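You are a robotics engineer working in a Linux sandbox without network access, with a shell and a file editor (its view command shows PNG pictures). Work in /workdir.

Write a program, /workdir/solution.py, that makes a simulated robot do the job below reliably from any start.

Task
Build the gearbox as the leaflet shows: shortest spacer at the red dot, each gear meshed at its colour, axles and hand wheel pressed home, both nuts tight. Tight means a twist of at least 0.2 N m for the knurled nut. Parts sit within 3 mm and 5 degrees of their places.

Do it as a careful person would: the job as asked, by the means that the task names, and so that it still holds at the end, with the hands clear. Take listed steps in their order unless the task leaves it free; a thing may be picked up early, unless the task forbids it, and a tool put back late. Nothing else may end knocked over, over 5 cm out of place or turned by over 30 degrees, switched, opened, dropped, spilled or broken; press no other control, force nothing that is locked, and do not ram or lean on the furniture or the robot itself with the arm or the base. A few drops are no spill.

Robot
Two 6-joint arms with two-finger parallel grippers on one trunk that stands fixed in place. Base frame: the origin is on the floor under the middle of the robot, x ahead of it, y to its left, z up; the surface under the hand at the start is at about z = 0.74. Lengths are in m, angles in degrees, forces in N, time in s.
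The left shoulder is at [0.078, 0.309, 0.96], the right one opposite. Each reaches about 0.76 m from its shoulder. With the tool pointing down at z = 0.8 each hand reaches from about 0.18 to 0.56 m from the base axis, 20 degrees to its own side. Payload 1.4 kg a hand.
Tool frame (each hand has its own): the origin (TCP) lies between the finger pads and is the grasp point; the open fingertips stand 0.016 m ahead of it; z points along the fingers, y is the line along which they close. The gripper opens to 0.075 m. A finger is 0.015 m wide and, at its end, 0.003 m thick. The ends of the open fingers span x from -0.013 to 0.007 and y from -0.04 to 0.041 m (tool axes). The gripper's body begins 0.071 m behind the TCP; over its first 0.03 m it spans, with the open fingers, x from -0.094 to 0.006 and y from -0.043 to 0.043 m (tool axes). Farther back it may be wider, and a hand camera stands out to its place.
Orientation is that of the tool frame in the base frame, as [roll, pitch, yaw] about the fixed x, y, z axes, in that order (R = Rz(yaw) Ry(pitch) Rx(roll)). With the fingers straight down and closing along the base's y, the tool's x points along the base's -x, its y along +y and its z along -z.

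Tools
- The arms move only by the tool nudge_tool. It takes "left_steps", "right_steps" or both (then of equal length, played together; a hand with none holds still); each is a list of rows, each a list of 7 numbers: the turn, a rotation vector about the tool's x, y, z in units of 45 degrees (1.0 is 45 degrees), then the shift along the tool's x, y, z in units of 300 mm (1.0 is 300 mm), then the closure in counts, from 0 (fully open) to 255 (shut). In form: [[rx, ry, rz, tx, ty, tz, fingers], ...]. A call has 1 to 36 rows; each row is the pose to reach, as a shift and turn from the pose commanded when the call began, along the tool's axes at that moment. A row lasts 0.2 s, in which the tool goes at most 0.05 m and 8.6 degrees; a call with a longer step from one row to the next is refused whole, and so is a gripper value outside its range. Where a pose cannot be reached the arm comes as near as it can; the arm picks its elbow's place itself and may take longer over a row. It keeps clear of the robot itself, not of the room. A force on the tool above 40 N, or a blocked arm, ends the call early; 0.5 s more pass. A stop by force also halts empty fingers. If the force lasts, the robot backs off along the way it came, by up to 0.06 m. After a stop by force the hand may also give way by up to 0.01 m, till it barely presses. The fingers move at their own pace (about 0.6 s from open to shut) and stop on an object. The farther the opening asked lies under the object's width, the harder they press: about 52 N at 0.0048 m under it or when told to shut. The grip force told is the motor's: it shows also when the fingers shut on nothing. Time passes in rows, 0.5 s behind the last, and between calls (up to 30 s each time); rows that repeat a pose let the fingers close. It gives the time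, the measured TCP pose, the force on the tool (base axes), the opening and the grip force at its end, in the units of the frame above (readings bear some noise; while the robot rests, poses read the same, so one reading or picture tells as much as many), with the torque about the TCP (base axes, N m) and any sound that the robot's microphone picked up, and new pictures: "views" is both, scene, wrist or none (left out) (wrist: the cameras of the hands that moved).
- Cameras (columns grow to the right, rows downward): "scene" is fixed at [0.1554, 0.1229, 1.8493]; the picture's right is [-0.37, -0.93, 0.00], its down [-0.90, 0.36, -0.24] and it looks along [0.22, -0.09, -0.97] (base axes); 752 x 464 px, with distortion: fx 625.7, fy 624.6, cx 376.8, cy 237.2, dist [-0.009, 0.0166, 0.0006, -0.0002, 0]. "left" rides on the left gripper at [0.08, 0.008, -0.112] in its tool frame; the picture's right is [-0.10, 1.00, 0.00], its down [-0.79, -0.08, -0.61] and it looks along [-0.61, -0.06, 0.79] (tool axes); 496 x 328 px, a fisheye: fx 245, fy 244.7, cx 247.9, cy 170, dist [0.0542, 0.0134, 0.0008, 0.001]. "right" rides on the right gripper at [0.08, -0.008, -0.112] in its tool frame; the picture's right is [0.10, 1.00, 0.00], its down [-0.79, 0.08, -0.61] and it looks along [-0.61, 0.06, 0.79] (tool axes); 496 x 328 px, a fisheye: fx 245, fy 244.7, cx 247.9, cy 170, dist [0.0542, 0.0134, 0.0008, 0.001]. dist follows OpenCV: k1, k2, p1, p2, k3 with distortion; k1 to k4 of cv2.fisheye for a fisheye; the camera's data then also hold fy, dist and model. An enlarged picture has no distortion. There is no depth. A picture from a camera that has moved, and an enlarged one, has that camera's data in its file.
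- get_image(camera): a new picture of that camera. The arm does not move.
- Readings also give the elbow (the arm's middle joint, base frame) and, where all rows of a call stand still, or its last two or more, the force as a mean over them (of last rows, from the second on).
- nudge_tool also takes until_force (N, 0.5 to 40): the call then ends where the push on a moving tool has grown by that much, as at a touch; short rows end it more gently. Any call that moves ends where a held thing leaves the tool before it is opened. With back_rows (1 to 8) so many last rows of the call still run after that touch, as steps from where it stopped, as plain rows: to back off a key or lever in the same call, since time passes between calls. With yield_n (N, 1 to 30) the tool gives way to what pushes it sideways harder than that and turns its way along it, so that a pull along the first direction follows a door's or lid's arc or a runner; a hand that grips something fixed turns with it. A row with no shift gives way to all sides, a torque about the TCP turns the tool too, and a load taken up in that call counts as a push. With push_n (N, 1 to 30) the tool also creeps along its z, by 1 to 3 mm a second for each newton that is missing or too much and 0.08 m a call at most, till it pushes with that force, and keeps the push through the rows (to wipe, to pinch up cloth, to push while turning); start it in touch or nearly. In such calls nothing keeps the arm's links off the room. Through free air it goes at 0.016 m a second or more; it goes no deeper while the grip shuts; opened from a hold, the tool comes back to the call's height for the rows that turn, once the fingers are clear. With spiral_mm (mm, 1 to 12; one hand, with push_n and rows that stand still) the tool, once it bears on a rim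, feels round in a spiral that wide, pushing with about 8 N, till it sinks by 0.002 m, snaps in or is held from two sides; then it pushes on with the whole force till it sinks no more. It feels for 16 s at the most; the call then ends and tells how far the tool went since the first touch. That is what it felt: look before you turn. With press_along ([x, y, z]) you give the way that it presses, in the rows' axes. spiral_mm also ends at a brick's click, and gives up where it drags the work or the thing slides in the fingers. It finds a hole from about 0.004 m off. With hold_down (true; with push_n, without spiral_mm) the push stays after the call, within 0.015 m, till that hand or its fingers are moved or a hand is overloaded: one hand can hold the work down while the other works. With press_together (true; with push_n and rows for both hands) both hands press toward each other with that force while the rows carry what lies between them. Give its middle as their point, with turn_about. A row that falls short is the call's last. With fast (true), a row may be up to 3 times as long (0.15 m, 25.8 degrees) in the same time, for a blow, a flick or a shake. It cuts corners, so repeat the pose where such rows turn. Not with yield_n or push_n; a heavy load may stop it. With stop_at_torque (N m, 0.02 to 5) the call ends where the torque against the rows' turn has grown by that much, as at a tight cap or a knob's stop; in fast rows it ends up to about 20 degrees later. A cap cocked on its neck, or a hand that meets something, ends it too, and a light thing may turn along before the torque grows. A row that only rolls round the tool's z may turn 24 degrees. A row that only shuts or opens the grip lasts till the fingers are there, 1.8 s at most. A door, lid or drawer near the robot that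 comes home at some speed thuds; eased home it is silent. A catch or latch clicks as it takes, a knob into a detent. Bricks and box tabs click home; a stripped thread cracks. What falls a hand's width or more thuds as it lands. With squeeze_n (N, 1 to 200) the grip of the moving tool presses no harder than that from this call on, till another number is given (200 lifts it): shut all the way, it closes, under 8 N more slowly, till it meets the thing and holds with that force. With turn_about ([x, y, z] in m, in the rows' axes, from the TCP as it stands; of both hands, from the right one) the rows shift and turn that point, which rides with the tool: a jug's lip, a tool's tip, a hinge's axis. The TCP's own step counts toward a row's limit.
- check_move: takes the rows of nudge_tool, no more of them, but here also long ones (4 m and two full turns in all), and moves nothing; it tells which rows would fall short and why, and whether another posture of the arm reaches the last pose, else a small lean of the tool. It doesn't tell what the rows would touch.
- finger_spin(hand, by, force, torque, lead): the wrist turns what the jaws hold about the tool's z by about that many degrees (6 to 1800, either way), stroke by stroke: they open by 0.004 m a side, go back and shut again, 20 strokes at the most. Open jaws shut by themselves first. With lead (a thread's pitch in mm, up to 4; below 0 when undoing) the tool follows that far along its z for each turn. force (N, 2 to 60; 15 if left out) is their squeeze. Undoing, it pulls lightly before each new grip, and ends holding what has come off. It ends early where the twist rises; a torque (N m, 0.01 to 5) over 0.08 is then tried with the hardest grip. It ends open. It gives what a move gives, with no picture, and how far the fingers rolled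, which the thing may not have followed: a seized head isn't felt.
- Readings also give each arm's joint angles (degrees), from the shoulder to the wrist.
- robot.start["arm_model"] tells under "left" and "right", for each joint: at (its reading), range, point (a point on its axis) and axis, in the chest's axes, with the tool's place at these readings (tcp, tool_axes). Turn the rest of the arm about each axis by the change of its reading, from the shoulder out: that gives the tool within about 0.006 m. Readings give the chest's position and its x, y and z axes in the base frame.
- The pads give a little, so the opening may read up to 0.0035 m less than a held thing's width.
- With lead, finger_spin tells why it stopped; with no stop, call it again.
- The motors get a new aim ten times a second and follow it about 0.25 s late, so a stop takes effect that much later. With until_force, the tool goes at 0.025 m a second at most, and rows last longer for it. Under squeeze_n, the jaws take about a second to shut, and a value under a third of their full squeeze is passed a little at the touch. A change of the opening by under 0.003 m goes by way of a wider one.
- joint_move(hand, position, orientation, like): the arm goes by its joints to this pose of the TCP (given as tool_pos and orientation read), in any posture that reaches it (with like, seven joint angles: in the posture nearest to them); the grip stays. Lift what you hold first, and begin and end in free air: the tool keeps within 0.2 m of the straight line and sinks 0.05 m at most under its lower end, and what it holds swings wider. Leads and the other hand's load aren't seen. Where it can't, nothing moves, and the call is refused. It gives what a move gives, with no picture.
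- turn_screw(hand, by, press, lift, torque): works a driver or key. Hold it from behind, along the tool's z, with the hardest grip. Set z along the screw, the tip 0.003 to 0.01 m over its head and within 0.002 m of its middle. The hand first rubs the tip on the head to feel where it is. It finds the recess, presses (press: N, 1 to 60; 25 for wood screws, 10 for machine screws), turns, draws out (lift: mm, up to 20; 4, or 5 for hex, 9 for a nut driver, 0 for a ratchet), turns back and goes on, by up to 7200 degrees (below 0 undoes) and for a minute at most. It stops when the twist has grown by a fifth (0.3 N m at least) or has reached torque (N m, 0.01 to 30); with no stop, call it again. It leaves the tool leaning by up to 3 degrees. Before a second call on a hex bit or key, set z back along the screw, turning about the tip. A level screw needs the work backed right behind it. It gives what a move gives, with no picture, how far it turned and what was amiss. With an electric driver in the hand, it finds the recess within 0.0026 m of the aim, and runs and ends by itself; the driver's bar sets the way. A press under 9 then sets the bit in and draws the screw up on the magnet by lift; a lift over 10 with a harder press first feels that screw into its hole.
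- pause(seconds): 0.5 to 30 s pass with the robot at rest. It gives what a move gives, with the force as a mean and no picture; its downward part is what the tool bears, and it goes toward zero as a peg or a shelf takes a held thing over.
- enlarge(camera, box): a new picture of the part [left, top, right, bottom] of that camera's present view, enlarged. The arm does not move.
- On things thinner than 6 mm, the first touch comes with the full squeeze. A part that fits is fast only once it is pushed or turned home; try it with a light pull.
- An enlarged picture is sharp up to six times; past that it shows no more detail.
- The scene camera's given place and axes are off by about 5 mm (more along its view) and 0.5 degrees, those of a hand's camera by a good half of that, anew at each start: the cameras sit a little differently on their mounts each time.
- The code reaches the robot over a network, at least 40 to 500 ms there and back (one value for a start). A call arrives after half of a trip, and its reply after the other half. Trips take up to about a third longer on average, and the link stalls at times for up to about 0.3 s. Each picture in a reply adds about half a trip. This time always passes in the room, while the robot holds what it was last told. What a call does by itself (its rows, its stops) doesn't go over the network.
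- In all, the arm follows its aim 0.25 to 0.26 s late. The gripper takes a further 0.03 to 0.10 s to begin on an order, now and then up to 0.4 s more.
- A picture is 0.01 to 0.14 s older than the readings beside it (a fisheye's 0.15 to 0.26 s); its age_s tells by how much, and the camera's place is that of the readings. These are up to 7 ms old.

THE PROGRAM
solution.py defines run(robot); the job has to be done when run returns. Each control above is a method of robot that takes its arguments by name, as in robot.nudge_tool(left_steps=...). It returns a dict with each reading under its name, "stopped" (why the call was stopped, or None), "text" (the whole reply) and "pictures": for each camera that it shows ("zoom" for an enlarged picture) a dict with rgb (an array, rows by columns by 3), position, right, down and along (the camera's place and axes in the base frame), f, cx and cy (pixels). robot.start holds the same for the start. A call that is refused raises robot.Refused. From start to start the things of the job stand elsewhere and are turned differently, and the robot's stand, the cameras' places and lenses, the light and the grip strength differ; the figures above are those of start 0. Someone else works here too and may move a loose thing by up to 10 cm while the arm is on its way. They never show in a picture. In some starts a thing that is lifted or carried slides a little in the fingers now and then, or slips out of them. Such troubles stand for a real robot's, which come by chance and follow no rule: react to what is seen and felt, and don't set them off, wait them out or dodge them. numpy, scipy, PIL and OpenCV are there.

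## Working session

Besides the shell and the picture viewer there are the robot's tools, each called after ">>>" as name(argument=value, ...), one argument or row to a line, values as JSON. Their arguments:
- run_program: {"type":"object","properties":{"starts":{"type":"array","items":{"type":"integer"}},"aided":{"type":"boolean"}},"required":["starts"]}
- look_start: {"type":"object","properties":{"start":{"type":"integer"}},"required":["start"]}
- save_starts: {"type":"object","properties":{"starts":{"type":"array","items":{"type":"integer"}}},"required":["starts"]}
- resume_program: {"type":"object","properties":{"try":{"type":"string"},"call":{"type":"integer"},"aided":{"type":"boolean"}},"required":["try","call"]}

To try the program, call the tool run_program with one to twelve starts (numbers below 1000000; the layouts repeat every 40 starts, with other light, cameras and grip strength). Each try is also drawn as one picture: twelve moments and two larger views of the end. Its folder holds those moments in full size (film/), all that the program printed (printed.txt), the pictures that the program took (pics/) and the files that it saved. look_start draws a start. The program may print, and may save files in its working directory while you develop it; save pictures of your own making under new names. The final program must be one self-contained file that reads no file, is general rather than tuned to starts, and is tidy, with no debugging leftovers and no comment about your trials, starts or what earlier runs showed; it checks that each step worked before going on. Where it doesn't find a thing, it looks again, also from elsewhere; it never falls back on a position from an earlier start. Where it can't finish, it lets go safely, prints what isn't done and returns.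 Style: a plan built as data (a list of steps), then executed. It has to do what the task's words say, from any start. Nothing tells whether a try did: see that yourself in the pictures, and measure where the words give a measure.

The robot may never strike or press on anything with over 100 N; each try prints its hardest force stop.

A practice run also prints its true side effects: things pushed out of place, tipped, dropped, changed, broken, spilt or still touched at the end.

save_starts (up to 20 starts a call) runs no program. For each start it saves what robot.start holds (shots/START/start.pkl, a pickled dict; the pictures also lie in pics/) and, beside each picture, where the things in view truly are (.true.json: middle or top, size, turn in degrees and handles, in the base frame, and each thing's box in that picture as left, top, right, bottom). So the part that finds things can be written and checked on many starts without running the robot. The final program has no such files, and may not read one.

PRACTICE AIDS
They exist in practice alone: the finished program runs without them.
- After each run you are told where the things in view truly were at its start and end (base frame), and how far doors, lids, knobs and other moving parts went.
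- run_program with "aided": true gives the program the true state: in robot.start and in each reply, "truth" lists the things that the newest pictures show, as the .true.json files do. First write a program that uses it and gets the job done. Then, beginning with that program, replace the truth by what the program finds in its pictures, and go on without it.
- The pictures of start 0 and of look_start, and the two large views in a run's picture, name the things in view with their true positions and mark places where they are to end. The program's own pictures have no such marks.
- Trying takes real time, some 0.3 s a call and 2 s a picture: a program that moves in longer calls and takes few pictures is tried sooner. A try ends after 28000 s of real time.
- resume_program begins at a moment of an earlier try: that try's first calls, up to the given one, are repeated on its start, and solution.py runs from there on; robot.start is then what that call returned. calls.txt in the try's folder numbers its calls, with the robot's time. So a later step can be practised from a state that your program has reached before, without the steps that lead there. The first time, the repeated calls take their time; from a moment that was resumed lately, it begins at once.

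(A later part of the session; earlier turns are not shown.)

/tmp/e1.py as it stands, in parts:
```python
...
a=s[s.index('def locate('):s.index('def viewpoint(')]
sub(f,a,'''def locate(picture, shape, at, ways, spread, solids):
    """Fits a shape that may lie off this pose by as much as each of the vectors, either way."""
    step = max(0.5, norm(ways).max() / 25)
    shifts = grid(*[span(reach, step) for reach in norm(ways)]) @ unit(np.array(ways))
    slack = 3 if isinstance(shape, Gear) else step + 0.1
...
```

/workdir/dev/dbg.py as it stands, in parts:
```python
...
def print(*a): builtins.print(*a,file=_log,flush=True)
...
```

```bash
cd /workdir; cat src/77_stray.py src/80_mount.py
```

```text
# ---------------------------------------------------------------- finding a fallen part

CELL = np.array([2.5, 2.5, 4.0])
ROLLING = 220.0                 # how far a part may get from where it was lost
BASE_SIDES = walls(125, 40, 1, (-PLATE, 0)) + [block((-65, 65), (-35, -27), (-1, 0))]


def stray_key(picture, paint, near, bench):
    """How much each pixel looks like a thing of this paint that is not yet known, up to 1. Black
    and steel things are told by being narrow and unlike what lies on both their sides."""
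    def unless(key, solids):
        return np.where(picture.open_view(solids), key, 0.15).astype(np.float32)

    alike = LEAFLET.solids + [solid for kind in KINDS.values() if kind.shape.paint == paint
                              for solid in kind.shape.solids]
    known = [(at, solid) for at, solid in bench.solids() if solid in alike]
    if paint in PAINTS:
        return unless(picture.key(paint), known)
    colours = np.log(picture.rgb / picture.hand.white + 10).astype(np.float32)
    width = 3 + int((30 if paint == "black" else 11) / picture.pixel_size(near))
    darker, lighter = (cv2.morphologyEx(colours, way, np.ones((width, width)))
                       for way in (cv2.MORPH_BLACKHAT, cv2.MORPH_TOPHAT))
    grey = ramp(np.ptp(colours, axis=2), 0.5, 0.3)
    if paint == "black":
        return unless(grey * ramp(darker.min(2), 0.4, 1.0), known)
    key = np.maximum(unless(ramp(darker.max(2), 0.1, 0.3), bench.solids(*FLOORS)),
                     ramp(lighter.max(2), 0.1, 0.3))
    return unless(grey * key, known + [(bench.base, solid) for solid in BASE.solids[1:] + BASE_SIDES])


def stray_volume(pictures, paint, near, reach, bench):
    """The cells of the space over the bench round a place, and how much the pictures agree that
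    each of them holds an unknown thing of this paint."""
    axes = near[0] + span(reach, CELL[0]), near[1] + span(reach, CELL[1]), np.arange(TABLE, 848, CELL[2])
    places = np.stack(np.meshgrid(*map(np.float32, axes), indexing="ij"), -1)
    total, weights = np.zeros((2, *places.shape[:3]), np.float32)
    for picture in pictures:
        key, mask = stray_key(picture, paint, np.r_[near[:2], TRAY], bench), picture.open_view()
        for i, strip in enumerate(places):
            pixels = picture.pixels(strip)
            weight = sample(mask, pixels) * ramp(norm(strip - picture.eye), 650, 350)
            total[i] += weight * sample(key, pixels)
            weights[i] += weight
    return places, total / (weights + len(pictures) / 7)


def stances(shape):
    """Turns in which a fallen part may have come to rest."""
    step = min(7 / shape.size, 15 * DEG)
    if shape is BRIDGE:
        return [rot(yaw * UP) @ rot((0, pitch, 0)) for yaw in span(np.pi, step) for pitch in span(0.24, 0.06)]
    tilts = np.array([60, 70, 80, 90] if shape.is_long else [10, 20, 30, 45, 70, 90]) * DEG
    return [np.eye(3)] + [rot(yaw * UP) @ rot((tilt, 0, 0)) for tilt in tilts
                          for yaw in np.arange(0, 2 * np.pi, step / np.sin(tilt))]


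def stray_guesses(pictures, shape, near, reach, bench):
    """Poses in which the shape fills what shows of its paint, with none beside it; the best first."""
    places, volume = stray_volume(pictures, shape.paint, near, reach, bench)
    merit = cv2.blur(volume, (3, 3))
    if shape is not AXLE:
        merit = np.sqrt(merit.clip(0)) * cv2.GaussianBlur(volume, (0, 0), shape.size / CELL[0] / 1.5)
    cells = np.argwhere(merit > np.sort(merit.reshape(-1, volume.shape[2]), 0)[-250])
    skin = np.vstack([solid.skin(3) for solid in shape.solids]) - shape.middle
    skin, half = np.random.default_rng(0).permutation(skin)[:80], np.abs(skin).max(0)
    middles, found = places[tuple(cells.T)], []

    def filled(points):
        inside = np.clip(cells[:, None] + np.round(points / CELL).astype(int), 0, np.array(volume.shape) - 1)
        return volume[tuple(inside.T)].mean(0)
    for turn in stances(shape):
        foot = middles[:, 2] + (skin @ turn[2]).min()
        cover = filled(skin * (1 - 2.5 / half) @ turn.T) - 0.7 * filled(skin * (1 + 5 / half) @ turn.T) \
            - 0.001 * np.maximum(foot - TRAY, 0) - 0.02 * np.maximum(TABLE - 2 - foot, 0)
        for _ in range(4):
            middle = middles[cover.argmax()]
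            found.append((cover.max(), pose(middle - turn @ shape.middle, turn)))
            cover[norm(middles - middle) < 25] = -1
    return [at for _, at in sorted(found, key=lambda each: -each[0])]


def stray_places(pictures, shape, near, bench):
    """Where round this place a fallen part is most likely to be."""
    places, guesses = [], stray_guesses(pictures, shape, near, ROLLING, bench)
    for at in guesses[:1] + [min(guesses, key=tilt_of)] + guesses:
        if all(norm(carry(at, shape.middle) - other) > 40 for other in places):
            places.append(carry(at, shape.middle))
    return places[:5]


def close_views(hand, place, size, bench):
    """Enlarged pictures of a place, from above and from three sides."""
    tools, solids = [], bench.solids()
    relief = Relief(solids, TABLE + PLATE + STUD_TOP)
    for yaw, lean in itertools.product(span(100, 20) * DEG, np.arange(-15, 50, 6) * DEG):
        turn = tool_turn(hand.bearing(place) + yaw, lean)
        sight = turn @ rot((0, -15 * DEG, 0)) @ UP
        for distance in 1.4 * size + np.arange(170, 300, 20):
            tool = pose(place - distance * sight - turn @ hand.mount[:3, 3], turn)
            if hand.room(tool) > 4 * DEG and relief.margin(
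                    np.vstack([hand_skin(tool, 0), arm_skin(hand, tool)])) == MARGINS[-1]:
                blocked = hidden(place - distance * sight, place + square(size / 2, size / 4), solids)
                tools.append((tool, sight, (1 - blocked.mean()) * sight[2] ** 2))
                break
    gaps = np.ones(len(tools))
    for _ in range(4 if tools else 0):
        tool, taken, _ = tools[np.argmax(gaps * [merit for _, _, merit in tools])]
        gaps = np.minimum(gaps, [norm(sight - taken) for _, sight, _ in tools])
        travel(hand, tool, bench, opening=10)
        yield hand.look(place + (size + 25) * radial(np.arange(12) / 2))


def stray_starts(pictures, shape, place, solids, bench):
    """Poses near this place from which to fit a shape that may lie in any way."""
    cue, shifts = shape.cues[0], grid(span(6, 2), span(6, 2), span(12, 3))
    guesses = [at for at in stray_guesses(pictures, shape, place, shape.size + 30, bench)
               if norm((carry(at, shape.middle) - place)[:2]) < 20 + shape.size / 4]
    level = [at for at in guesses if tilt_of(at) < DEG][:2]
    scored = [best_shift(pictures, cue, at, shifts, 2, solids) for at in level + guesses[:30]]
    for at, _ in scored[:len(level)] + sorted(scored[len(level):], key=lambda each: -each[1])[:6]:
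        at = fit(pictures, cue, at, stray_spread(shape), (4, 3, 2), solids).pose
        yield from both_ways(shape, at)


def stray_spread(shape):
    return np.array([5, 5, 5, 0.15, 0.15, 0.1 * (shape is BRIDGE)])


def examine(pictures, name, place, bench):
    """The part of this name as close pictures show it lying at about this place, or None."""
    solids = [(at, solid) for at, solid in bench.solids()
              if norm(carry(at, solid.corners.mean(0)) - place) < 170]

    def rated(kind, start):
        shape = kind.shape
        found = refine(pictures, shape, start, start, stray_spread(shape), solids,
                       ((2, 1.5), (1.2, 0.8)))
        count = sum(len(edges_in_view(picture, shape, found.pose, solids)[1]) for picture in pictures)
        return found.support + 0.15 * np.log1p(count) - bench.fills(shape, found.pose), found, kind

    kinds = [each[name] for each in (KINDS, OVERTURNED) if name in each]
    options = [rated(kind, start) for kind in kinds
               for start in stray_starts(pictures, kind.shape, place, solids, bench)]
    if not options:
        return None
    for jog in np.random.default_rng(0).normal(size=(30, 6)) * (1.5, 1.5, 3, 0.06, 0.06, 0):
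        _, found, kind = max(options, key=lambda option: option[0])
        middle = pose(kind.shape.middle)
        options.append(rated(kind, found.pose @ middle @ twist(jog) @ inv(middle)))
    if found.support < (0.45 if kind.shape.paint in PAINTS else 0.62) or bench.fills(kind.shape, found.pose):
        return None
    lowest = min(carry(found.pose, kind.shape.corners), key=lambda corner: corner[2])
    sunk = np.clip(bench.standing(lowest)[2, 3] - lowest[2], 0, 3)
    return Part(name, raised(found.pose, sunk), kind)


# ---------------------------------------------------------------- picking and mounting

def grips(hand, part):
    """Whether the shut fingers stand as far apart as this part keeps them; their pads give a little."""
    return abs(hand.width + 1.5 - part.kind.width) < 3


def check_hold(hand):
    if not grips(hand, hand.holds):
        raise Trouble(f"the {hand.holds.name} is not in the fingers")


def take(route, bench):
    hand, part = route.hand, route.part
    hand.fingers(0)
    hand.holds, hand.grip = part, inv(hand.tool) @ part.pose
    hand.grip[1, 3] -= (hand.grip @ part.kind.frame)[1, 3]
    check_hold(hand)


def hold(route, at, yaw):
    """Where the tool holds the route's part at this pose, facing as nearly as may be toward `yaw`."""
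    yaws = grip_yaws(route.part, at)
    return holding_pose(route.part.kind, raised(at, route.high), yaws[np.abs(wrap(yaws - yaw)).argmin()],
                        route.lean)


def headroom(part, tool):
    """How far the part stands above the fingertips."""
    return carry(part.pose, part.shape.corners)[:, 2].max() - carry(tool, FINGERS[1][0].corners)[:, 2].min()


def pick(route, bench):
    hand, part, kind = route.hand, route.part, route.part.kind

    def tool(height=0.0):
        return raised(hold(route, part.pose, route.pick_yaw), height)

    over, relief = headroom(part, tool()), Relief(bench.solids(part))
    lookout = max((in_reach(hand, tool(over + more)) for more in range(20, 100, 8)),
                  key=lambda at: min(relief.margin(hand_skin(at, kind.width + 20)), 7))
    travel(hand, lookout, bench, opening=kind.width + 20)
    see_loose(hand, part, bench, 14)
    hand.move(tool(over + 5), tool(), step=4, opening=kind.width + 2 * GAP)
    for allowed in (2.2, 2.2, 2.5, 3, 3.5):
        see_loose(hand, part, bench, 4)
        miss = tool()[:3, 3] - hand.tool[:3, 3]
        if norm(miss) < allowed:
            break
        hand.send([pose(0.7 * miss) @ hand.aim])
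    else:
        raise Trouble(f"the fingers do not get round the {part.name}")
    part.rest = raised(part.pose, part.rest[2, 3] - part.pose[2, 3])
    if part.fallen and route.high:
        hand.send([raised(hand.aim, min(miss[2], 0) - 2.5)] * 2)
    take(route, bench)
    hand.move(tool(30), step=5)
    check_hold(hand)


def set_down(route, at, yaw, bench):
    """Stands the part in the hand on the bench or on a tray."""
    hand, part, kind = route.hand, route.part, route.part.kind

    def tool(height):
        turn = yaw_of(holding_pose(kind, np.eye(4), yaw, route.lean) @ hand.grip)
        return raised(spun(at, turn), height) @ inv(hand.grip)

    travel(hand, tool(30), bench)
    check_hold(hand)
    see_grip(hand, bench)
    hand.move(tool(-2), step=2)
    part.pose = part.rest = tool(0) @ hand.grip
    hand.fingers(kind.width + 2 * GAP)
    hand.holds = None
    hand.move(tool(headroom(part, tool(0)) + 8), step=4)


def draw_near(hand, part, bench):
    """Hooks the shut fingers over a low part that stands too far out for a grip, and pulls it in."""
    bearing, relief = hand.bearing(part.pose[:3, 3]), Relief(bench.solids(part))
    out = radial(bearing)

    def path(turn):
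        rim = part.pose[:3, 3] + part.shape.height * UP + part.kind.width / 2 * out
        return [pose(rim + beyond * out + over * UP - turn @ (-3, 0, FINGERTIP), turn) for beyond, over
                in ((-10, 15), (6, 6), (6, 0), (2, -6), (-12, -6), (-28, -6), (-22, 4), (-22, 20))]

    def leeway(turn):
        return min(min(hand.room(tool) / DEG, relief.margin(hand_skin(tool, 0))) for tool in path(turn))

    turn = max((tool_turn(bearing, lean) @ rot(side * np.pi / 2 * UP)
                for lean in np.arange(20, 60) * DEG for side in (-1, 1)), key=leeway)
    if leeway(turn) <= 0 or part.shape.height > part.kind.width:
        raise Trouble(f"no hand gets at the {part.name}")
    travel(hand, path(turn)[0], bench, opening=part.kind.width + 20)
    see_loose(hand, part, bench, 14)
    hand.fingers(0)
    hand.move(*path(turn), step=3)
    part.pose = pose(-38 * out) @ part.pose


# Where a part is aimed in one attempt after the other: at its seat as seen, then round about it.
# The first number counts away from the arm's foot.
ASIDES = [(0, 0), (0, 0), (-1.3, 0), (0, 0), (-0.4, 1.2), (-0.4, -1.2), (1.2, 0), (0, 0), (-2.3, 0),
          (-1.2, 2), (-1.2, -2), (1.2, 2), (1.2, -2), (2.3, 0)]
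WRIST = (-44, 0, -220)          # the point of the tool from which a blocked arm pushes


class Mounting:
    """Brings the part in a hand to its seat. Heights are counted from the seat."""

    def __init__(self, route, step, bench):
        self.route, self.step, self.bench = route, step, bench
        self.hand, self.part = route.hand, route.part
        self.entry = step.entry - step.level
        self.bores = grid(STUD_X if self.part.shape is BRIDGE else (0,), (0,), (0,))
        self.lag = np.zeros(3)          # how far a sinking tool stays beside its commanded place
        self.twist_lag = 0.0
        self.sway = np.zeros(3)         # how far the rod's top stands off its place
        self.aside = np.zeros(3)        # how far beside the seat the part is aimed
        self.turn = 0.0                 # the same for the teeth of a gear
        self.hand.heard = ""

    @property
    def seat(self):
        """The pose that the part is to end in, turned as the hand will bring it."""
        step, base = self.step, self.bench.base
        held = tool_turn(self.route.place_yaw, self.route.lean) @ self.hand.grip[:3, :3]
        yaw = yaw_of(held) - yaw_of(base)
        if self.part.shape is BRIDGE:
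            yaw = 0
        elif step.action == "mesh":
            driver = yaw_of(self.bench.mounted(PLAN[PLAN.index(step) - 1]).seat)
            meshed = self.turn - (PINION_TEETH.count * driver + np.pi) / WHEEL_TEETH.count
            yaw += wrap(meshed - yaw, 2 * np.pi / WHEEL_TEETH.count)
        return pose(self.sway) @ base @ upright(step.x, 0, step.level, yaw)

    @property
    def offset(self):
        """The part's pose as seen from its seat."""
        return inv(self.seat) @ self.hand.tool @ self.hand.grip

    @property
    def height(self):
        """Under load the arm bends, so that it is read deeper than it is."""
        return carry(self.offset, self.bores)[:, 2].max() + 0.15 * max(self.hand.force[2], 0)

    @property
    def is_on(self):
        return self.height < self.entry - 2.8

    @property
    def astray(self):
        return norm((carry(self.offset, self.bores) - self.bores)[:, :2]).max() > 4

    @property
    def slant(self):
        """Where a leant hand slips to when its part is held up; drawn back, it pushes straight."""
        return self.hand.tool[:3, :3] @ unit(self.hand.grip[:3, 3] - WRIST) * (1, 1, 0)

    def tool_at(self, height):
        part = pose(self.aside - self.lag) @ self.seat @ upright(0, 0, height, -self.twist_lag)
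        return part @ inv(self.hand.grip)

    def go(self, height, step=2.0, back=0.0):
        self.hand.move(pose(-back * self.slant) @ self.tool_at(height), step=step)
        check_hold(self.hand)

    def see_sway(self):
        """Axles and the orange gear's hub have some play; the bridge also has the firm studs to meet."""
        step, bench = self.step, self.bench
        if step.entry == AXLE_TOP:
            axle = bench.mounted(step._replace(part="axle"))
            return see_rod_top(self.hand, AXLE, axle, bench)
        if self.part.shape in (HAND_WHEEL, BRIDGE):
            gear = bench.mounted(step._replace(part="orange gear", x=AXLE_X[3]))
            return see_rod_top(self.hand, HUB_ROD, gear, bench) / len(self.bores)
        return np.zeros(3)

    def approach(self):
        """Carries the part over its seat, by way of a place from which the seat shows."""
        hand, bench, step = self.hand, self.bench, self.step
        height = (STUD_TOP + 14 if step.entry else 14) - step.level
        marks = np.vstack([bore + 6 * radial(np.arange(6)) for bore in self.bores])
        marks = carry(bench.base, marks + (step.x, 0, step.entry + 1))
        if step.entry:
            travel(hand, viewpoint(hand, self.tool_at(height), marks, bench), bench)
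        elif norm(self.offset[:2, 3]) > 10:
            travel(hand, in_reach(hand, self.tool_at(height + STUD_TOP)), bench)
            see_base(hand, bench)
            self.go(height, step=15)
        check_hold(hand)
        see_grip(hand, bench)
        see_base(hand, bench)
        self.sway = self.see_sway()
        self.go(height, step=8)
        hand.take_aim()

    def hover(self, height):
        self.go(self.entry + height, back=0.8)
        miss = self.seat[:3, :3] @ self.offset[:3, 3] - self.aside + 0.8 * self.slant
        self.lag += 0.5 * miss * (1, 1, 0)
        self.twist_lag += 0.5 * yaw_of(self.offset)

    def enter(self):
        """Lowers the part onto its rod or into its hole, and tells whether it went on."""
        self.hover(8)
        follow_base(self.hand, self.bench)
        self.hover(4)
        for depth, back in ((7, 0),) if self.part.shape is BRIDGE else ((5, 2), (10, 8)):
            if not self.is_on:
                self.go(self.entry - depth, back=back)
        if not self.is_on and self.part.shape is not BRIDGE:
            self.wriggle()
        return self.is_on and ("snap" in self.hand.heard or not self.astray)

    def wriggle(self):
        """Turns the part to and fro under a light push, so that its chamfer finds the way."""
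        hand, relief = self.hand, Relief(self.bench.solids(self.part))
        pushing = pose(-4 * self.slant) @ self.tool_at(self.entry - 8)
        tools = [turned(pushing, 12 * DEG * np.sin(phase) * UP, self.seat[:3, 3])
                 for phase in np.linspace(0, 2 * np.pi, 13)]
        hand.move(pushing, *(tool for tool in tools if hand.room(tool) > 0
                             and relief.margin(hand_skin(raised(tool, 8), hand.width))), step=5)
        check_hold(hand)

    def sink(self, to):
        """Lowers the part along its rod; where it catches, it is lifted and turned a little."""
        for _ in range(16):
            goal = max(self.height - 16, to - 1)
            self.go(goal, step=3)
            if self.height < to + 4.5:
                return True
            if self.height > goal + 5:
                self.go(min(self.height + 6, self.entry - 1), step=3)
                self.turn += 2 * np.pi / WHEEL_TEETH.count * 0.38
                self.go(self.height)
        return False

    def press(self):
        """Presses ever harder until the part snaps in, and once more to bring it right home."""
        hand = self.hand
        for beyond in (8, 11, 14, 17, 19):
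            snapped = "snap" in hand.heard
            self.go(-beyond)
            if snapped or hand.force[2] > 30:
                break
        return "snap" in hand.heard or self.height < 3

    def bring_home(self):
        if self.step.action == "press":
            return self.press()
        return self.sink(THREAD if self.step.action == "screw" else self.route.drop)

    def let_go(self):
        hand, part, step = self.hand, self.part, self.step
        height = self.height
        self.go(height, step=5)
        top = max(STUD_TOP - step.level, height + part.shape.height)
        away = self.tool_at(top - part.kind.tips + 12)
        seat = inv(self.bench.base) @ pose(-self.sway) @ self.seat
        self.bench.seat(part, raised(seat, THREAD * (step.action == "screw")))
        hand.fingers(part.kind.width + 5)
        hand.holds = None
        hand.move(away, step=8)
        hand.take_aim()

    def run(self):
        for aside in ASIDES:
            self.aside = rot(self.hand.bearing(self.seat[:3, 3]) * UP) @ (*aside, 0)
            self.approach()
            if self.enter() and self.bring_home():
                return self.let_go()
            self.go(self.entry + 14, step=4)
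        raise Trouble(f"the {self.part.name} does not go on")
```

```bash
cd /workdir; cat src/85_screw.py src/90_job.py
```

```text
# ---------------------------------------------------------------- running a nut down

TWIST = 0.35                    # N m, well over what counts as tight


def widest_stroke(hands, nut, seat, bench):
    """The hand, its lean and the yaws with which one grip turns the nut farthest clockwise."""
    relief, options = Relief(bench.solids(nut)), []
    for hand, lean in itertools.product(hands, LEANS):
        def free(yaw):
            return pose_cost(hand, nut.kind, holding_pose(nut.kind, seat, yaw, lean), 18, relief) < 2.2
        for is_free, yaws in itertools.groupby(hand.bearing(seat[:3, 3]) - span(80, 8) * DEG, free):
            yaws = np.array(list(yaws))
            if is_free:
                options.append((np.ptp(yaws) - abs(lean - 15 * DEG), hand, lean, yaws))
    if not options:
        raise Trouble("no hand can turn the nut")
    return max(options, key=lambda option: option[0])[1:]


class Screwing:
    """Turns a nut that stands on its stud, stroke by stroke, until it is tight."""

    def __init__(self, hands, step, bench):
        self.step, self.bench, self.nut = step, bench, bench.mounted(step)
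        self.hand, self.lean, self.yaws = widest_stroke(
            hands, self.nut, bench.base @ upright(step.x, 0, step.level), bench)
        self.middle = self.yaws.mean()
        self.opening = self.nut.kind.width + 14

    def hold(self, yaw, height=0.0):
        return holding_pose(self.nut.kind, raised(self.nut.pose, height), yaw, self.lean)

    @property
    def yaw(self):
        return self.middle + yaw_of(self.hand.tool @ inv(self.hold(self.middle)))

    def turn_to(self, yaw, height=0.0, **options):
        yaws = np.linspace(self.yaw, yaw, 2 + int(abs(yaw - self.yaw) / (6.5 * DEG)))[1:]
        return self.hand.move(*(self.hold(each, height) for each in yaws), **options)

    def follow_nut(self):
        """Corrects the place of the base plate, which may creep, by where the nut is seen."""
        nut, bench = self.nut, self.bench
        found = locate(self.hand.look(carry(nut.pose, NUT.corners), 14), NUT, nut.pose,
                       np.diag([5, 5, 2]), (4, 4, 1, 0.01, 0.01, 0), bench.solids(nut))
        if found.support > 0.5:
            bench.move_base(pose((found.pose - nut.pose)[:3, 3] * (1, 1, 0)) @ bench.base)

    def stroke(self):
        """Gives how far the nut was turned, and whether its twist stopped the hand."""
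        hand, nut = self.hand, self.nut
        self.turn_to(self.yaws[0])
        hand.take_aim()
        hand.fingers(0)
        gripped, first = grips(hand, nut), self.yaw
        stopped = gripped and self.turn_to(self.yaws[-1], -1, stop_at_torque=TWIST)
        angle = first - self.yaw
        hand.fingers(self.opening)
        if not gripped:
            raise Trouble("the nut is not in the fingers")
        self.bench.seat(nut, raised(nut.seat, max(-angle / (2 * np.pi), self.step.level - nut.seat[2, 3])))
        return angle, bool(stopped) and "torque" in stopped

    def run(self):
        hand, bench = self.hand, self.bench
        travel(hand, self.hold(self.middle, 22), bench, opening=self.opening)
        self.follow_nut()
        hand.move(self.hold(self.middle, 18), self.hold(self.middle), step=4)
        self.follow_nut()
        total, stops = 0.0, 0
        for number in range(1, 100):
            angle, stopped = self.stroke()
            total, stops = total + angle, (stops + 1) * stopped
            tight = stops > 1 and angle < 20 * DEG
            if tight or total > 2 * np.pi * (THREAD + 2):
                break
            if number % 5 == 0:
                self.turn_to(self.middle)
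                self.follow_nut()
        self.turn_to(self.middle)
        hand.move(self.hold(self.middle, 26), step=8)
        if not tight:
            raise Trouble("the nut does not come tight")


# ---------------------------------------------------------------- the job

ATTEMPTS = 6


class Job:
    def __init__(self, robot):
        self.hands = [Hand(robot, "left"), Hand(robot, "right")]
        self.hand = None                # the hand that is out over the bench
        self.route = None               # how the part in it was taken
        self.part = None                # the part that was last reached for
        self.bench = None
        self.looks = 0

    def get_ready(self):
        """Calibrates both arms and finds everything on the bench."""
        calibration, pictures = Calibration(self.hands), []
        for hand in self.hands:
            swing(hand, home(hand))
        for hand in self.hands:
            pictures += calibrate(hand, calibration)
            measured = 0
            for picture in survey(hand):
                pictures.append(picture)
                measured += measured < 2 and measure_fingers(hand, calibration)
        calibration.weed()
        for picture in pictures:
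            picture.place()
        self.bench = Bench(calibration.base)
        self.bench.take_stock(pictures, ())

    def use(self, hand):
        """Sends the hand that is out back home, unless it is the one that is wanted."""
        if self.hand not in (None, hand):
            travel(self.hand, home(self.hand), self.bench)
        self.hand = hand

    def seek_at(self, name, place):
        """Looks closely for a part that may lie in any way at this place."""
        self.use(min(self.hands, key=lambda hand: norm(hand.foot - place)))
        pictures = list(close_views(self.hand, place, KINDS[name].shape.size, self.bench))
        part = examine(pictures, name, place, self.bench) if pictures else None
        if part:
            self.bench.parts.append(part)

    def seek(self, name, pictures, places, known):
        """Seeks round these places for the parts of this name that stand at no known place."""
        bench = self.bench
        doubtful = [part for part in bench.loose(name)
                    if all(norm((part.pose - other.pose)[:3, 3]) > 6 for other in known)]
        bench.parts = [part for part in bench.parts if part not in doubtful]
        for near in places:
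            for place in stray_places(pictures, KINDS[name].shape, near, bench) if bench.missing(name) else ():
                if bench.missing(name):
                    self.seek_at(name, place)
        bench.parts += doubtful[:bench.missing(name)]

    def look_again(self):
        """Surveys the whole bench anew, each time from other places."""
        self.use(None)
        self.looks += 1
        aside = (0, -25, 20)[self.looks % 3]
        pictures = [picture for hand in self.hands for picture in survey(hand, aside)]
        self.bench.find_base(pictures)
        self.bench.take_stock(pictures, [hand.holds for hand in self.hands])
        return pictures

    def fetch(self, step):
        """Gets a part for this step into a hand that can bring it to its seat."""
        bench = self.bench
        for _ in range(6):
            parts = bench.loose(step.part)
            if not parts:
                raise Trouble(f"no {step.part} is to be seen")
            cost, route, spot = cheapest(best_plan(self.hands, part, step, bench) for part in parts)
            self.part = route.part or parts[0]
            if cost == np.inf:
                self.use(min(self.hands, key=lambda hand: norm(hand.foot - parts[0].pose[:3, 3])))
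                draw_near(self.hand, parts[0], bench)
                continue
            self.use(route.hand)
            self.route = route
            pick(route, bench)
            if spot is None:
                return
            set_down(route, raised(spot, route.drop), route.place_yaw, bench)
            self.part.fallen = False
            if tilt_of(spot) > DEG:
                bench.parts.remove(self.part)
                self.seek_at(step.part, carry(spot, self.part.shape.middle))
        raise Trouble(f"no hand can bring the {step.part} to its seat")

    def mount(self, step):
        if not any(hand.holds for hand in self.hands):
            self.fetch(step)
        route, bench = self.route, self.bench
        self.use(route.hand)
        route = mount_route(route, step, bench, Relief(bench.solids(route.part)))
        if route.cost == np.inf:
            self.put_back()
            raise Trouble(f"the {step.part} cannot be brought to its seat as it is held")
        Mounting(route, step, bench).run()

    def put_back(self):
        self.use(self.route.hand)
        set_down(self.route, self.route.part.rest, self.route.pick_yaw, self.bench)

    def reseat(self, step):
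        """Takes hold of a mounted part that stands too high, and brings it down."""
        bench, part = self.bench, self.bench.mounted(step)
        route = cheapest(pick_routes(self.hands, part, part.pose, Relief(bench.solids(part))))
        if route.cost == np.inf:
            raise Trouble(f"no hand gets at the {part.name}")
        self.use(route.hand)
        self.route = route = route._replace(place_yaw=route.pick_yaw)
        travel(route.hand, raised(hold(route, part.pose, route.pick_yaw), 30), bench,
               opening=part.kind.width + 2 * GAP)
        see_base(route.hand, bench)
        route.hand.move(hold(route, part.pose, route.pick_yaw), step=4)
        take(route, bench)
        mounting = Mounting(route, step, bench)
        mounting.bring_home()
        mounting.let_go()

    def screw(self, step):
        screwing = Screwing(self.hands, step, self.bench)
        self.use(screwing.hand)
        screwing.run()

    def is_home(self, step):
        """Looks whether the step's part has gone all the way down."""
        if self.hand is None or self.route.lean < 0:
            hand, place = self.route.hand, carry(self.bench.base, (step.x, 0, STUD_TOP + 35))
            self.use(hand)
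            travel(hand, in_reach(hand, pose(place, tool_turn(hand.bearing(place), 15 * DEG))),
                   self.bench, opening=FULL_OPEN)
        return see_seated(self.hand, step, self.bench) < 2.8

    def attempt(self, step):
        if not self.bench.mounted(step):
            self.mount(step)
        part, remedies = self.bench.mounted(step), [self.reseat] * 2
        if step.action == "screw":
            self.is_home(step)
            self.screw(step)
            remedies = [self.screw]
        while not self.is_home(step):
            if not remedies:
                raise Trouble(f"the {step.part} stands too high")
            remedies.pop()(step)
        self.bench.seat(part, upright(step.x, 0, step.level, yaw_of(part.seat)))

    def free_hand(self):
        """After a mishap, opens fingers that have lost their part."""
        hand = self.hand
        if hand and hand.holds and not grips(hand, hand.holds):
            hand.holds.pose, hand.holds.fallen = hand.tool @ hand.grip, True
            hand.holds = None
            hand.fingers(hand.width + 2 * GAP)

    def recover(self, step, closely):
        """Finds everything anew, and with `closely` also a part for this step that does not stand."""
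        bench, part = self.bench, self.part
        held = any(hand.holds for hand in self.hands)
        if part in bench.loose(step.part) and not held:
            bench.parts.remove(part)
            closely = closely or part.fallen
        known = bench.loose(step.part)
        pictures = self.look_again()
        if closely and not held and not bench.mounted(step):
            places = [part.pose] if part and part.name == step.part else bench.trays + [bench.base]
            self.seek(step.part, pictures, [at[:3, 3] for at in places], known)
            for part in bench.loose(step.part):
                seat = inv(bench.base) @ part.pose
                if norm(seat[:2, 3] - (step.x, 0)) < 4 and seat[2, 3] < step.entry - 3 and tilt_of(seat) < 0.1:
                    bench.seat(part, upright(step.x, 0, seat[2, 3], yaw_of(seat)))

    def carry_out(self, step):
        for number in range(ATTEMPTS):
            try:
                return self.attempt(step)
            except Trouble as trouble:
                self.free_hand()
                if number == ATTEMPTS - 1:
                    raise
                print(f"Looking again, since {trouble}.")
                self.recover(step, closely=number > 0)

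    def leave(self):
        """Puts back what is still held, and takes the hands clear."""
        try:
            if any(hand.holds for hand in self.hands):
                self.put_back()
            self.use(None)
        except Trouble as trouble:
            print(f"The hands are not clear, since {trouble}.")


def run(robot):
    job, left = Job(robot), list(PLAN)
    try:
        job.get_ready()
        while left:
            job.carry_out(left[0])
            left.pop(0)
    except (Trouble, robot.Refused) as trouble:
        print(f"Stopped, since {trouble}. Not done:", ", ".join(step.part for step in left))
    else:
        print("The gearbox is built.")
    job.leave()
```

```bash
cd /workdir; awk 'length>100 {print FILENAME":"FNR": "length}' src/*.py | wc -l; python3 -m black --version 2>&1 | head -1; python3 -m pycodestyle --version 2>&1 | head -1; cat dev/ed.py; cat dev/fake.py | head -60
cat > dev/unused.py <<'E'
import ast,re,collections
src=open('/workdir/dev/sol.py').read(); t=ast.parse(src)
names=collections.Counter(); defs=[]
for n in ast.walk(t):
    if isinstance(n,ast.Name) and isinstance(n.ctx,ast.Load): names[n.id]+=1
    if isinstance(n,ast.Attribute) and isinstance(n.ctx,ast.Load): names[n.attr]+=1
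for n in ast.walk(t):
    if isinstance(n,(ast.FunctionDef,ast.ClassDef)) and not names[n.name] and not n.name.startswith('__'): print('unused def',n.name)
    if isinstance(n,ast.Attribute) and isinstance(n.ctx,ast.Store) and not names[n.attr]: print('unused attr',n.attr)
    if isinstance(n,ast.FunctionDef):
        loads={m.id for m in ast.walk(n) if isinstance(m,ast.Name) and isinstance(m.ctx,ast.Load)}
        st={m.id for m in ast.walk(n) if isinstance(m,ast.Name) and isinstance(m.ctx,ast.Store)}|{a.arg for a in n.args.args}
        u=[s for s in st-loads if s not in('_','self')]
        if u: print('unused local',n.name,u)
for n in t.body:
    if isinstance(n,ast.Assign):
        for m in ast.walk(n):
            if isinstance(m,ast.Name) and isinstance(m.ctx,ast.Store) and not names[m.id] and m.id!='_': print('unused global',m.id)
print('no doc:',[n.name for n in ast.walk(t) if isinstance(n,(ast.FunctionDef,ast.ClassDef)) and not ast.get_docstring(n) and n.end_lineno-n.lineno>5 and n.name!='__init__'])
E
python3 dev/build.py; python3 dev/unused.py; cat dev/x_full.py; cat dev/rec.py | head -50; cat dev/dbg.py | head -80
```

```text
57
python3.13: No module named black
python3.13: No module named pycodestyle
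def sub(f,a,b):
    f='/workdir/'+f; s=open(f).read(); assert s.count(a)==1,(f,a,s.count(a)); open(f,'w').write(s.replace(a,b))
"""logic smoke test: recorded calibration+survey, then perfect kinematics and vision"""
import sys; sys.path.insert(0,'/workdir/dev')
import sol, replay, time
from sol import *
class Fake(replay.Replay):
    live=False; calls=0
    def __getattr__(s,name):
        if not s.live: return super().__getattr__(name)
        def call(**k):
            s.calls+=1
            h=next(h for h in job.hands if h.name==k.get('camera') or h.name+'_steps' in k)
            if name!='nudge_tool':
                c=h.read@h.read_mount; d=dict(h.lens,position=c[:3,3]/1000,right=c[:3,0],down=c[:3,1],along=c[:3,2])
                return dict(pictures={h.name:d,'zoom':d})
            rows=np.array(k[h.name+'_steps']); r=rows[-1]; p=h.aim@twist(np.r_[r[3:6]*300,r[:3]*45*DEG])
            d=np.diff(np.vstack([np.zeros(7),rows]),axis=0); assert norm(d[:,3:6]).max()*300<50 and norm(d[:,:3]).max()*45<8.6*1.6,d
            w=75*(1-r[6]/255); w=w if w>1 else job.route.part.kind.width-1.5; stop=None
            if 'stop_at_torque' in k:
                s.strokes+=1
                if s.strokes>16: p=h.read; stop='torque'
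            return {'text':'','stopped':stop,h.name+'_tool_pos':p[:3,3]/1000,h.name+'_orientation':Rotation.from_matrix(p[:3,:3]).as_euler('xyz',degrees=True),h.name+'_grip_width':w/1000,h.name+'_ft_force':[0,0,0]}
        return call
for d in sys.argv[1:]:
    R=Fake(d); job=Job(R); t=time.time(); keep=sol.fit,sol.locate
    job.get_ready(); print(d,R.n,len(job.bench.parts),'%.0fs'%(time.time()-t)); R.live=True
    sol.fit=lambda p,sh,at,*a,**k:Fit(at,1,None); sol.locate=sol.fit
    for step in PLAN:
        R.strokes=0; job.attempt(step); print(step.part[:6],R.calls,job.route.hand.name[0],round(job.route.lean/DEG),end='; ',flush=True)
    job.leave(); print('%.0fs'%(time.time()-t)); sol.fit,sol.locate=keep
unused local take ['bench']
unused local all_edges ['eye']
no doc: ['link_poses', 'gravity_torques', 'plate_edges', 'shift_scores', 'finger_edges', 'Part', 'search_base', 'measure_fingers', 'arm_skin', 'pose_cost', 'refine', 'pick', 'Job', 'run', 'note', 'all_edges', 'saw_base', 'saw_fingers', 'solve', 'solids', 'find_fixtures', 'guesses', 'let_go', 'run', 'run', 'mount', 'attempt', 'carry_out']
_run=run
def run(robot):
    robot=Recorder(robot)
    try: _run(robot)
    except Exception: print(traceback.format_exc())
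    robot.get_image(camera='scene'); print('END',robot.n,round(time.time()-_t0))
import pickle, time
class Recorder:
    def __init__(s,robot):
        s.robot=robot; s.start=robot.start; s.Refused=robot.Refused; s.f=open('calls.pkl','wb'); s.n=0; s.truth=robot.start.get('truth')
        pickle.dump(robot.start,s.f)
    def __getattr__(s,name):
        def call(**k):
            s.n+=1
            try: r=getattr(s.robot,name)(**k)
            except s.Refused as e:
                pickle.dump((name,k,str(e)),s.f); s.f.flush(); raise
            pickle.dump((name,k,r),s.f); s.f.flush(); s.truth=r.get('truth',s.truth); return r
        return call
import sys; sys.path.insert(0,'/workdir/dev')
import viz, builtins, traceback
from PIL import Image as _I
_n=[0]; _log=open('log.txt','w')
def print(*a): builtins.print(*a,file=_log,flush=True)
def SN(shape): return next((k for k,v in KINDS.items() if v.shape is shape),None) or next((k for k,v in globals().items() if v is shape),'?')
def show(p,shape,f,solids):
    im=viz.overlay(globals(),p,[(shape,f.pose,solids)],25,gain=1.4); im=cv2.resize(im,(500,500),interpolation=cv2.INTER_AREA)
    cv2.putText(im,f'{_n[0]} c{p.hand.robot.n} {f.support:.2f}',(3,22),0,.8,(255,0,255),2); _I.fromarray(im).save(f'v{_n[0]:03d}.jpg',quality=88); _n[0]+=1
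def P6(m): t=untwist(m); return np.r_[t[:3],t[3:]/DEG]
def F(v): return '['+' '.join('%.1f'%x for x in np.ravel(v))+']'
_loc=open('locate.pkl','wb'); _locate=locate
def locate(p,shape,at,ways,spread,solids):
    f=_locate(p,shape,at,ways,spread,solids); who=sys._getframe(1).f_code.co_name.replace('<genexpr>','see_loose')
    near=[(a,s.corners) for a,s in solids if norm(a[:2,3]-at[:2,3])<200]
    pickle.dump((_n[0],who,p.hand.robot.n,p.hand.name,p.hand.error,p.hand.white,p.read,p.width,SN(shape),at,ways,spread,near,f.pose,f.support),_loc); _loc.flush()
    print(f'   v{_n[0]} {who} {SN(shape)} {f.support:.2f}',F(f.pose[:3,3]-at[:3,3]),F(rotvec(f.pose@inv(at))/DEG)); show(p,shape,f,solids); return f
_fit=fit; _last=[]
def fit(pictures,shape,at,spread,reaches,solids=(),*a,**k):
    f=_fit(pictures,shape,at,spread,reaches,solids,*a,**k)
    if shape in BASE_LOOKS: _last.append((f,pictures[0],shape,at,spread,solids))
    return f
def _logged(fn,who):
    def g(hand,bench):
        _last.clear()
        try: fn(hand,bench)
        finally:
            f,p,shape,at,spread,solids=max(_last,key=lambda l:l[0].support); near=[(a,s.corners) for a,s in solids if norm(a[:2,3]-at[:2,3])<200]
            pickle.dump((_n[0],who,p.hand.robot.n,p.hand.name,p.hand.error,p.hand.white,p.read,p.width,'BASE',at,None,spread,near,f.pose,f.support),_loc)
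            print(f'   v{_n[0]} {who} {f.support:.2f}',F(f.pose[:3,3]-at[:3,3]),F(rotvec(f.pose@inv(at))/DEG),len(_last)); show(p,shape,f,solids)
    return g
see_base=_logged(see_base,'base'); follow_base=_logged(follow_base,'follow_base')
def TR(robot,name,near):
    c=[t for t in robot.truth or [] if name in t['name']]
    if not c: return None
    t=min(c,key=lambda t:norm(1000*np.array(t['centre'][:2])-near[:2,3])); return 'T'+str([round(1000*v) for v in t['centre'][:2]+t['foot_top_z']]+[t['tilt'],t['yaw']])
def extra(r): return [l for l in r['text'].split('\n') if not l.startswith(('left_','right_','chest','time','left j','right j'))]
NM={'12 mm spacer':'shortest spacer','24 mm spacer':'short spacer','36 mm spacer':'long spacer','48 mm spacer':'longest spacer'}
def TP(robot,part): return TR(robot,NM.get(part.name,part.name.replace(' gear',' gearbox gear')),part.pose)
def OFF(s): return F(rot(-s.hand.bearing(s.seat[:3,3])*UP)@s.seat[:3,:3]@s.offset[:3,3])+(F(rotvec(s.offset)/DEG) if s.part.shape is BRIDGE else '')
_go=Mounting.go
def go(s,*h,**k):
    try: _go(s,*h,**k)
    finally: print(f'  c{s.hand.robot.n} go',F(h),'off',OFF(s),'F',F(s.hand.force),s.hand.reply['stopped'] or '',*extra(s.hand.reply))
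Mounting.go=go

def _consts():
    G=globals(); d={k:v for k,v in G.items() if isinstance(v,(type,Shape)) and not k.startswith('_')}
    for k,v in KINDS.items(): d['K'+k]=v; d['S'+k]=v.shape
    return d
def checkpoint(job,robot,i):
    ids={id(v):k for k,v in _consts().items()}; ids[id(robot)]='robot'
    class P(pickle.Pickler):
        def persistent_id(s,o): return ids.get(id(o))
    with open(f'ck{i}.pkl','wb') as f: P(f).dump((job,robot.n))
def restore(d,i,robot):
    C=_consts(); C['robot']=robot
    class U(pickle.Unpickler):
        def persistent_load(s,k): return C[k]
    job,robot.n=U(open(f'/workdir/runs/{d}/ck{i}.pkl','rb')).load(); return job
_tt=Screwing.turn_to
def tt(s,*a,**k):
    r=_tt(s,*a,**k); h=s.hand
    if 'stop_at_torque' in k: print(f'  c{h.robot.n} stroke {h.name} %.0f yaw %.0f'%(s.lean/DEG,(s.yaw-s.middle)/DEG),'w %.1f'%h.width,'off',F(h.tool[:3,3]-s.hold(s.yaw)[:3,3]),'F',F(h.force),'M',h.reply[h.name+'_moment'][2],*[e[:50] for e in extra(h.reply)])
    return r
Screwing.turn_to=tt
_pick=pick
def pick(r,b):
    print(f' c{r.hand.robot.n} pick',r.part.name,F(r.part.pose[:2,3]),r.hand.name,'cost %.1f lean %.0f yaws %.0f %.0f drop %d high %d'%(r.cost,r.lean/DEG,r.pick_yaw/DEG,r.place_yaw/DEG,r.drop,r.high)); _pick(r,b); print('  width %.1f'%r.hand.width)
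_examine=examine
def examine(pictures,name,place,bench):
    robot=pictures[0].hand.robot; checkpoint(_job[0],robot,f'e{robot.n}'); part=_examine(pictures,name,place,bench)
    pickle.dump((name,place,[(p.hand.name,p.lens,p.width) for p in pictures],robot.truth),open(f'ex{robot.n}.pkl','wb'))
    print(f' c{robot.n} EXAMINE',name,F(place),part and (F(carry(part.pose,part.shape.middle)),'tilt %.0f'%(tilt_of(part.pose)/DEG),'over'*(part.kind is not KINDS[name])),TP(robot,part or Part(name,pose(place))))
    viz.grid([viz.overlay(globals(),p,[(part.shape,part.pose,bench.solids())] if part else [],30,1,1.3) for p in pictures],4,f'ex{robot.n}.jpg',240); return part
_job=[None]; _init=Job.__init__
def init(s,r): _init(s,r); _job[0]=s
Job.__init__=init
_carry_out=Job.carry_out
def carry_out(job,step):
```

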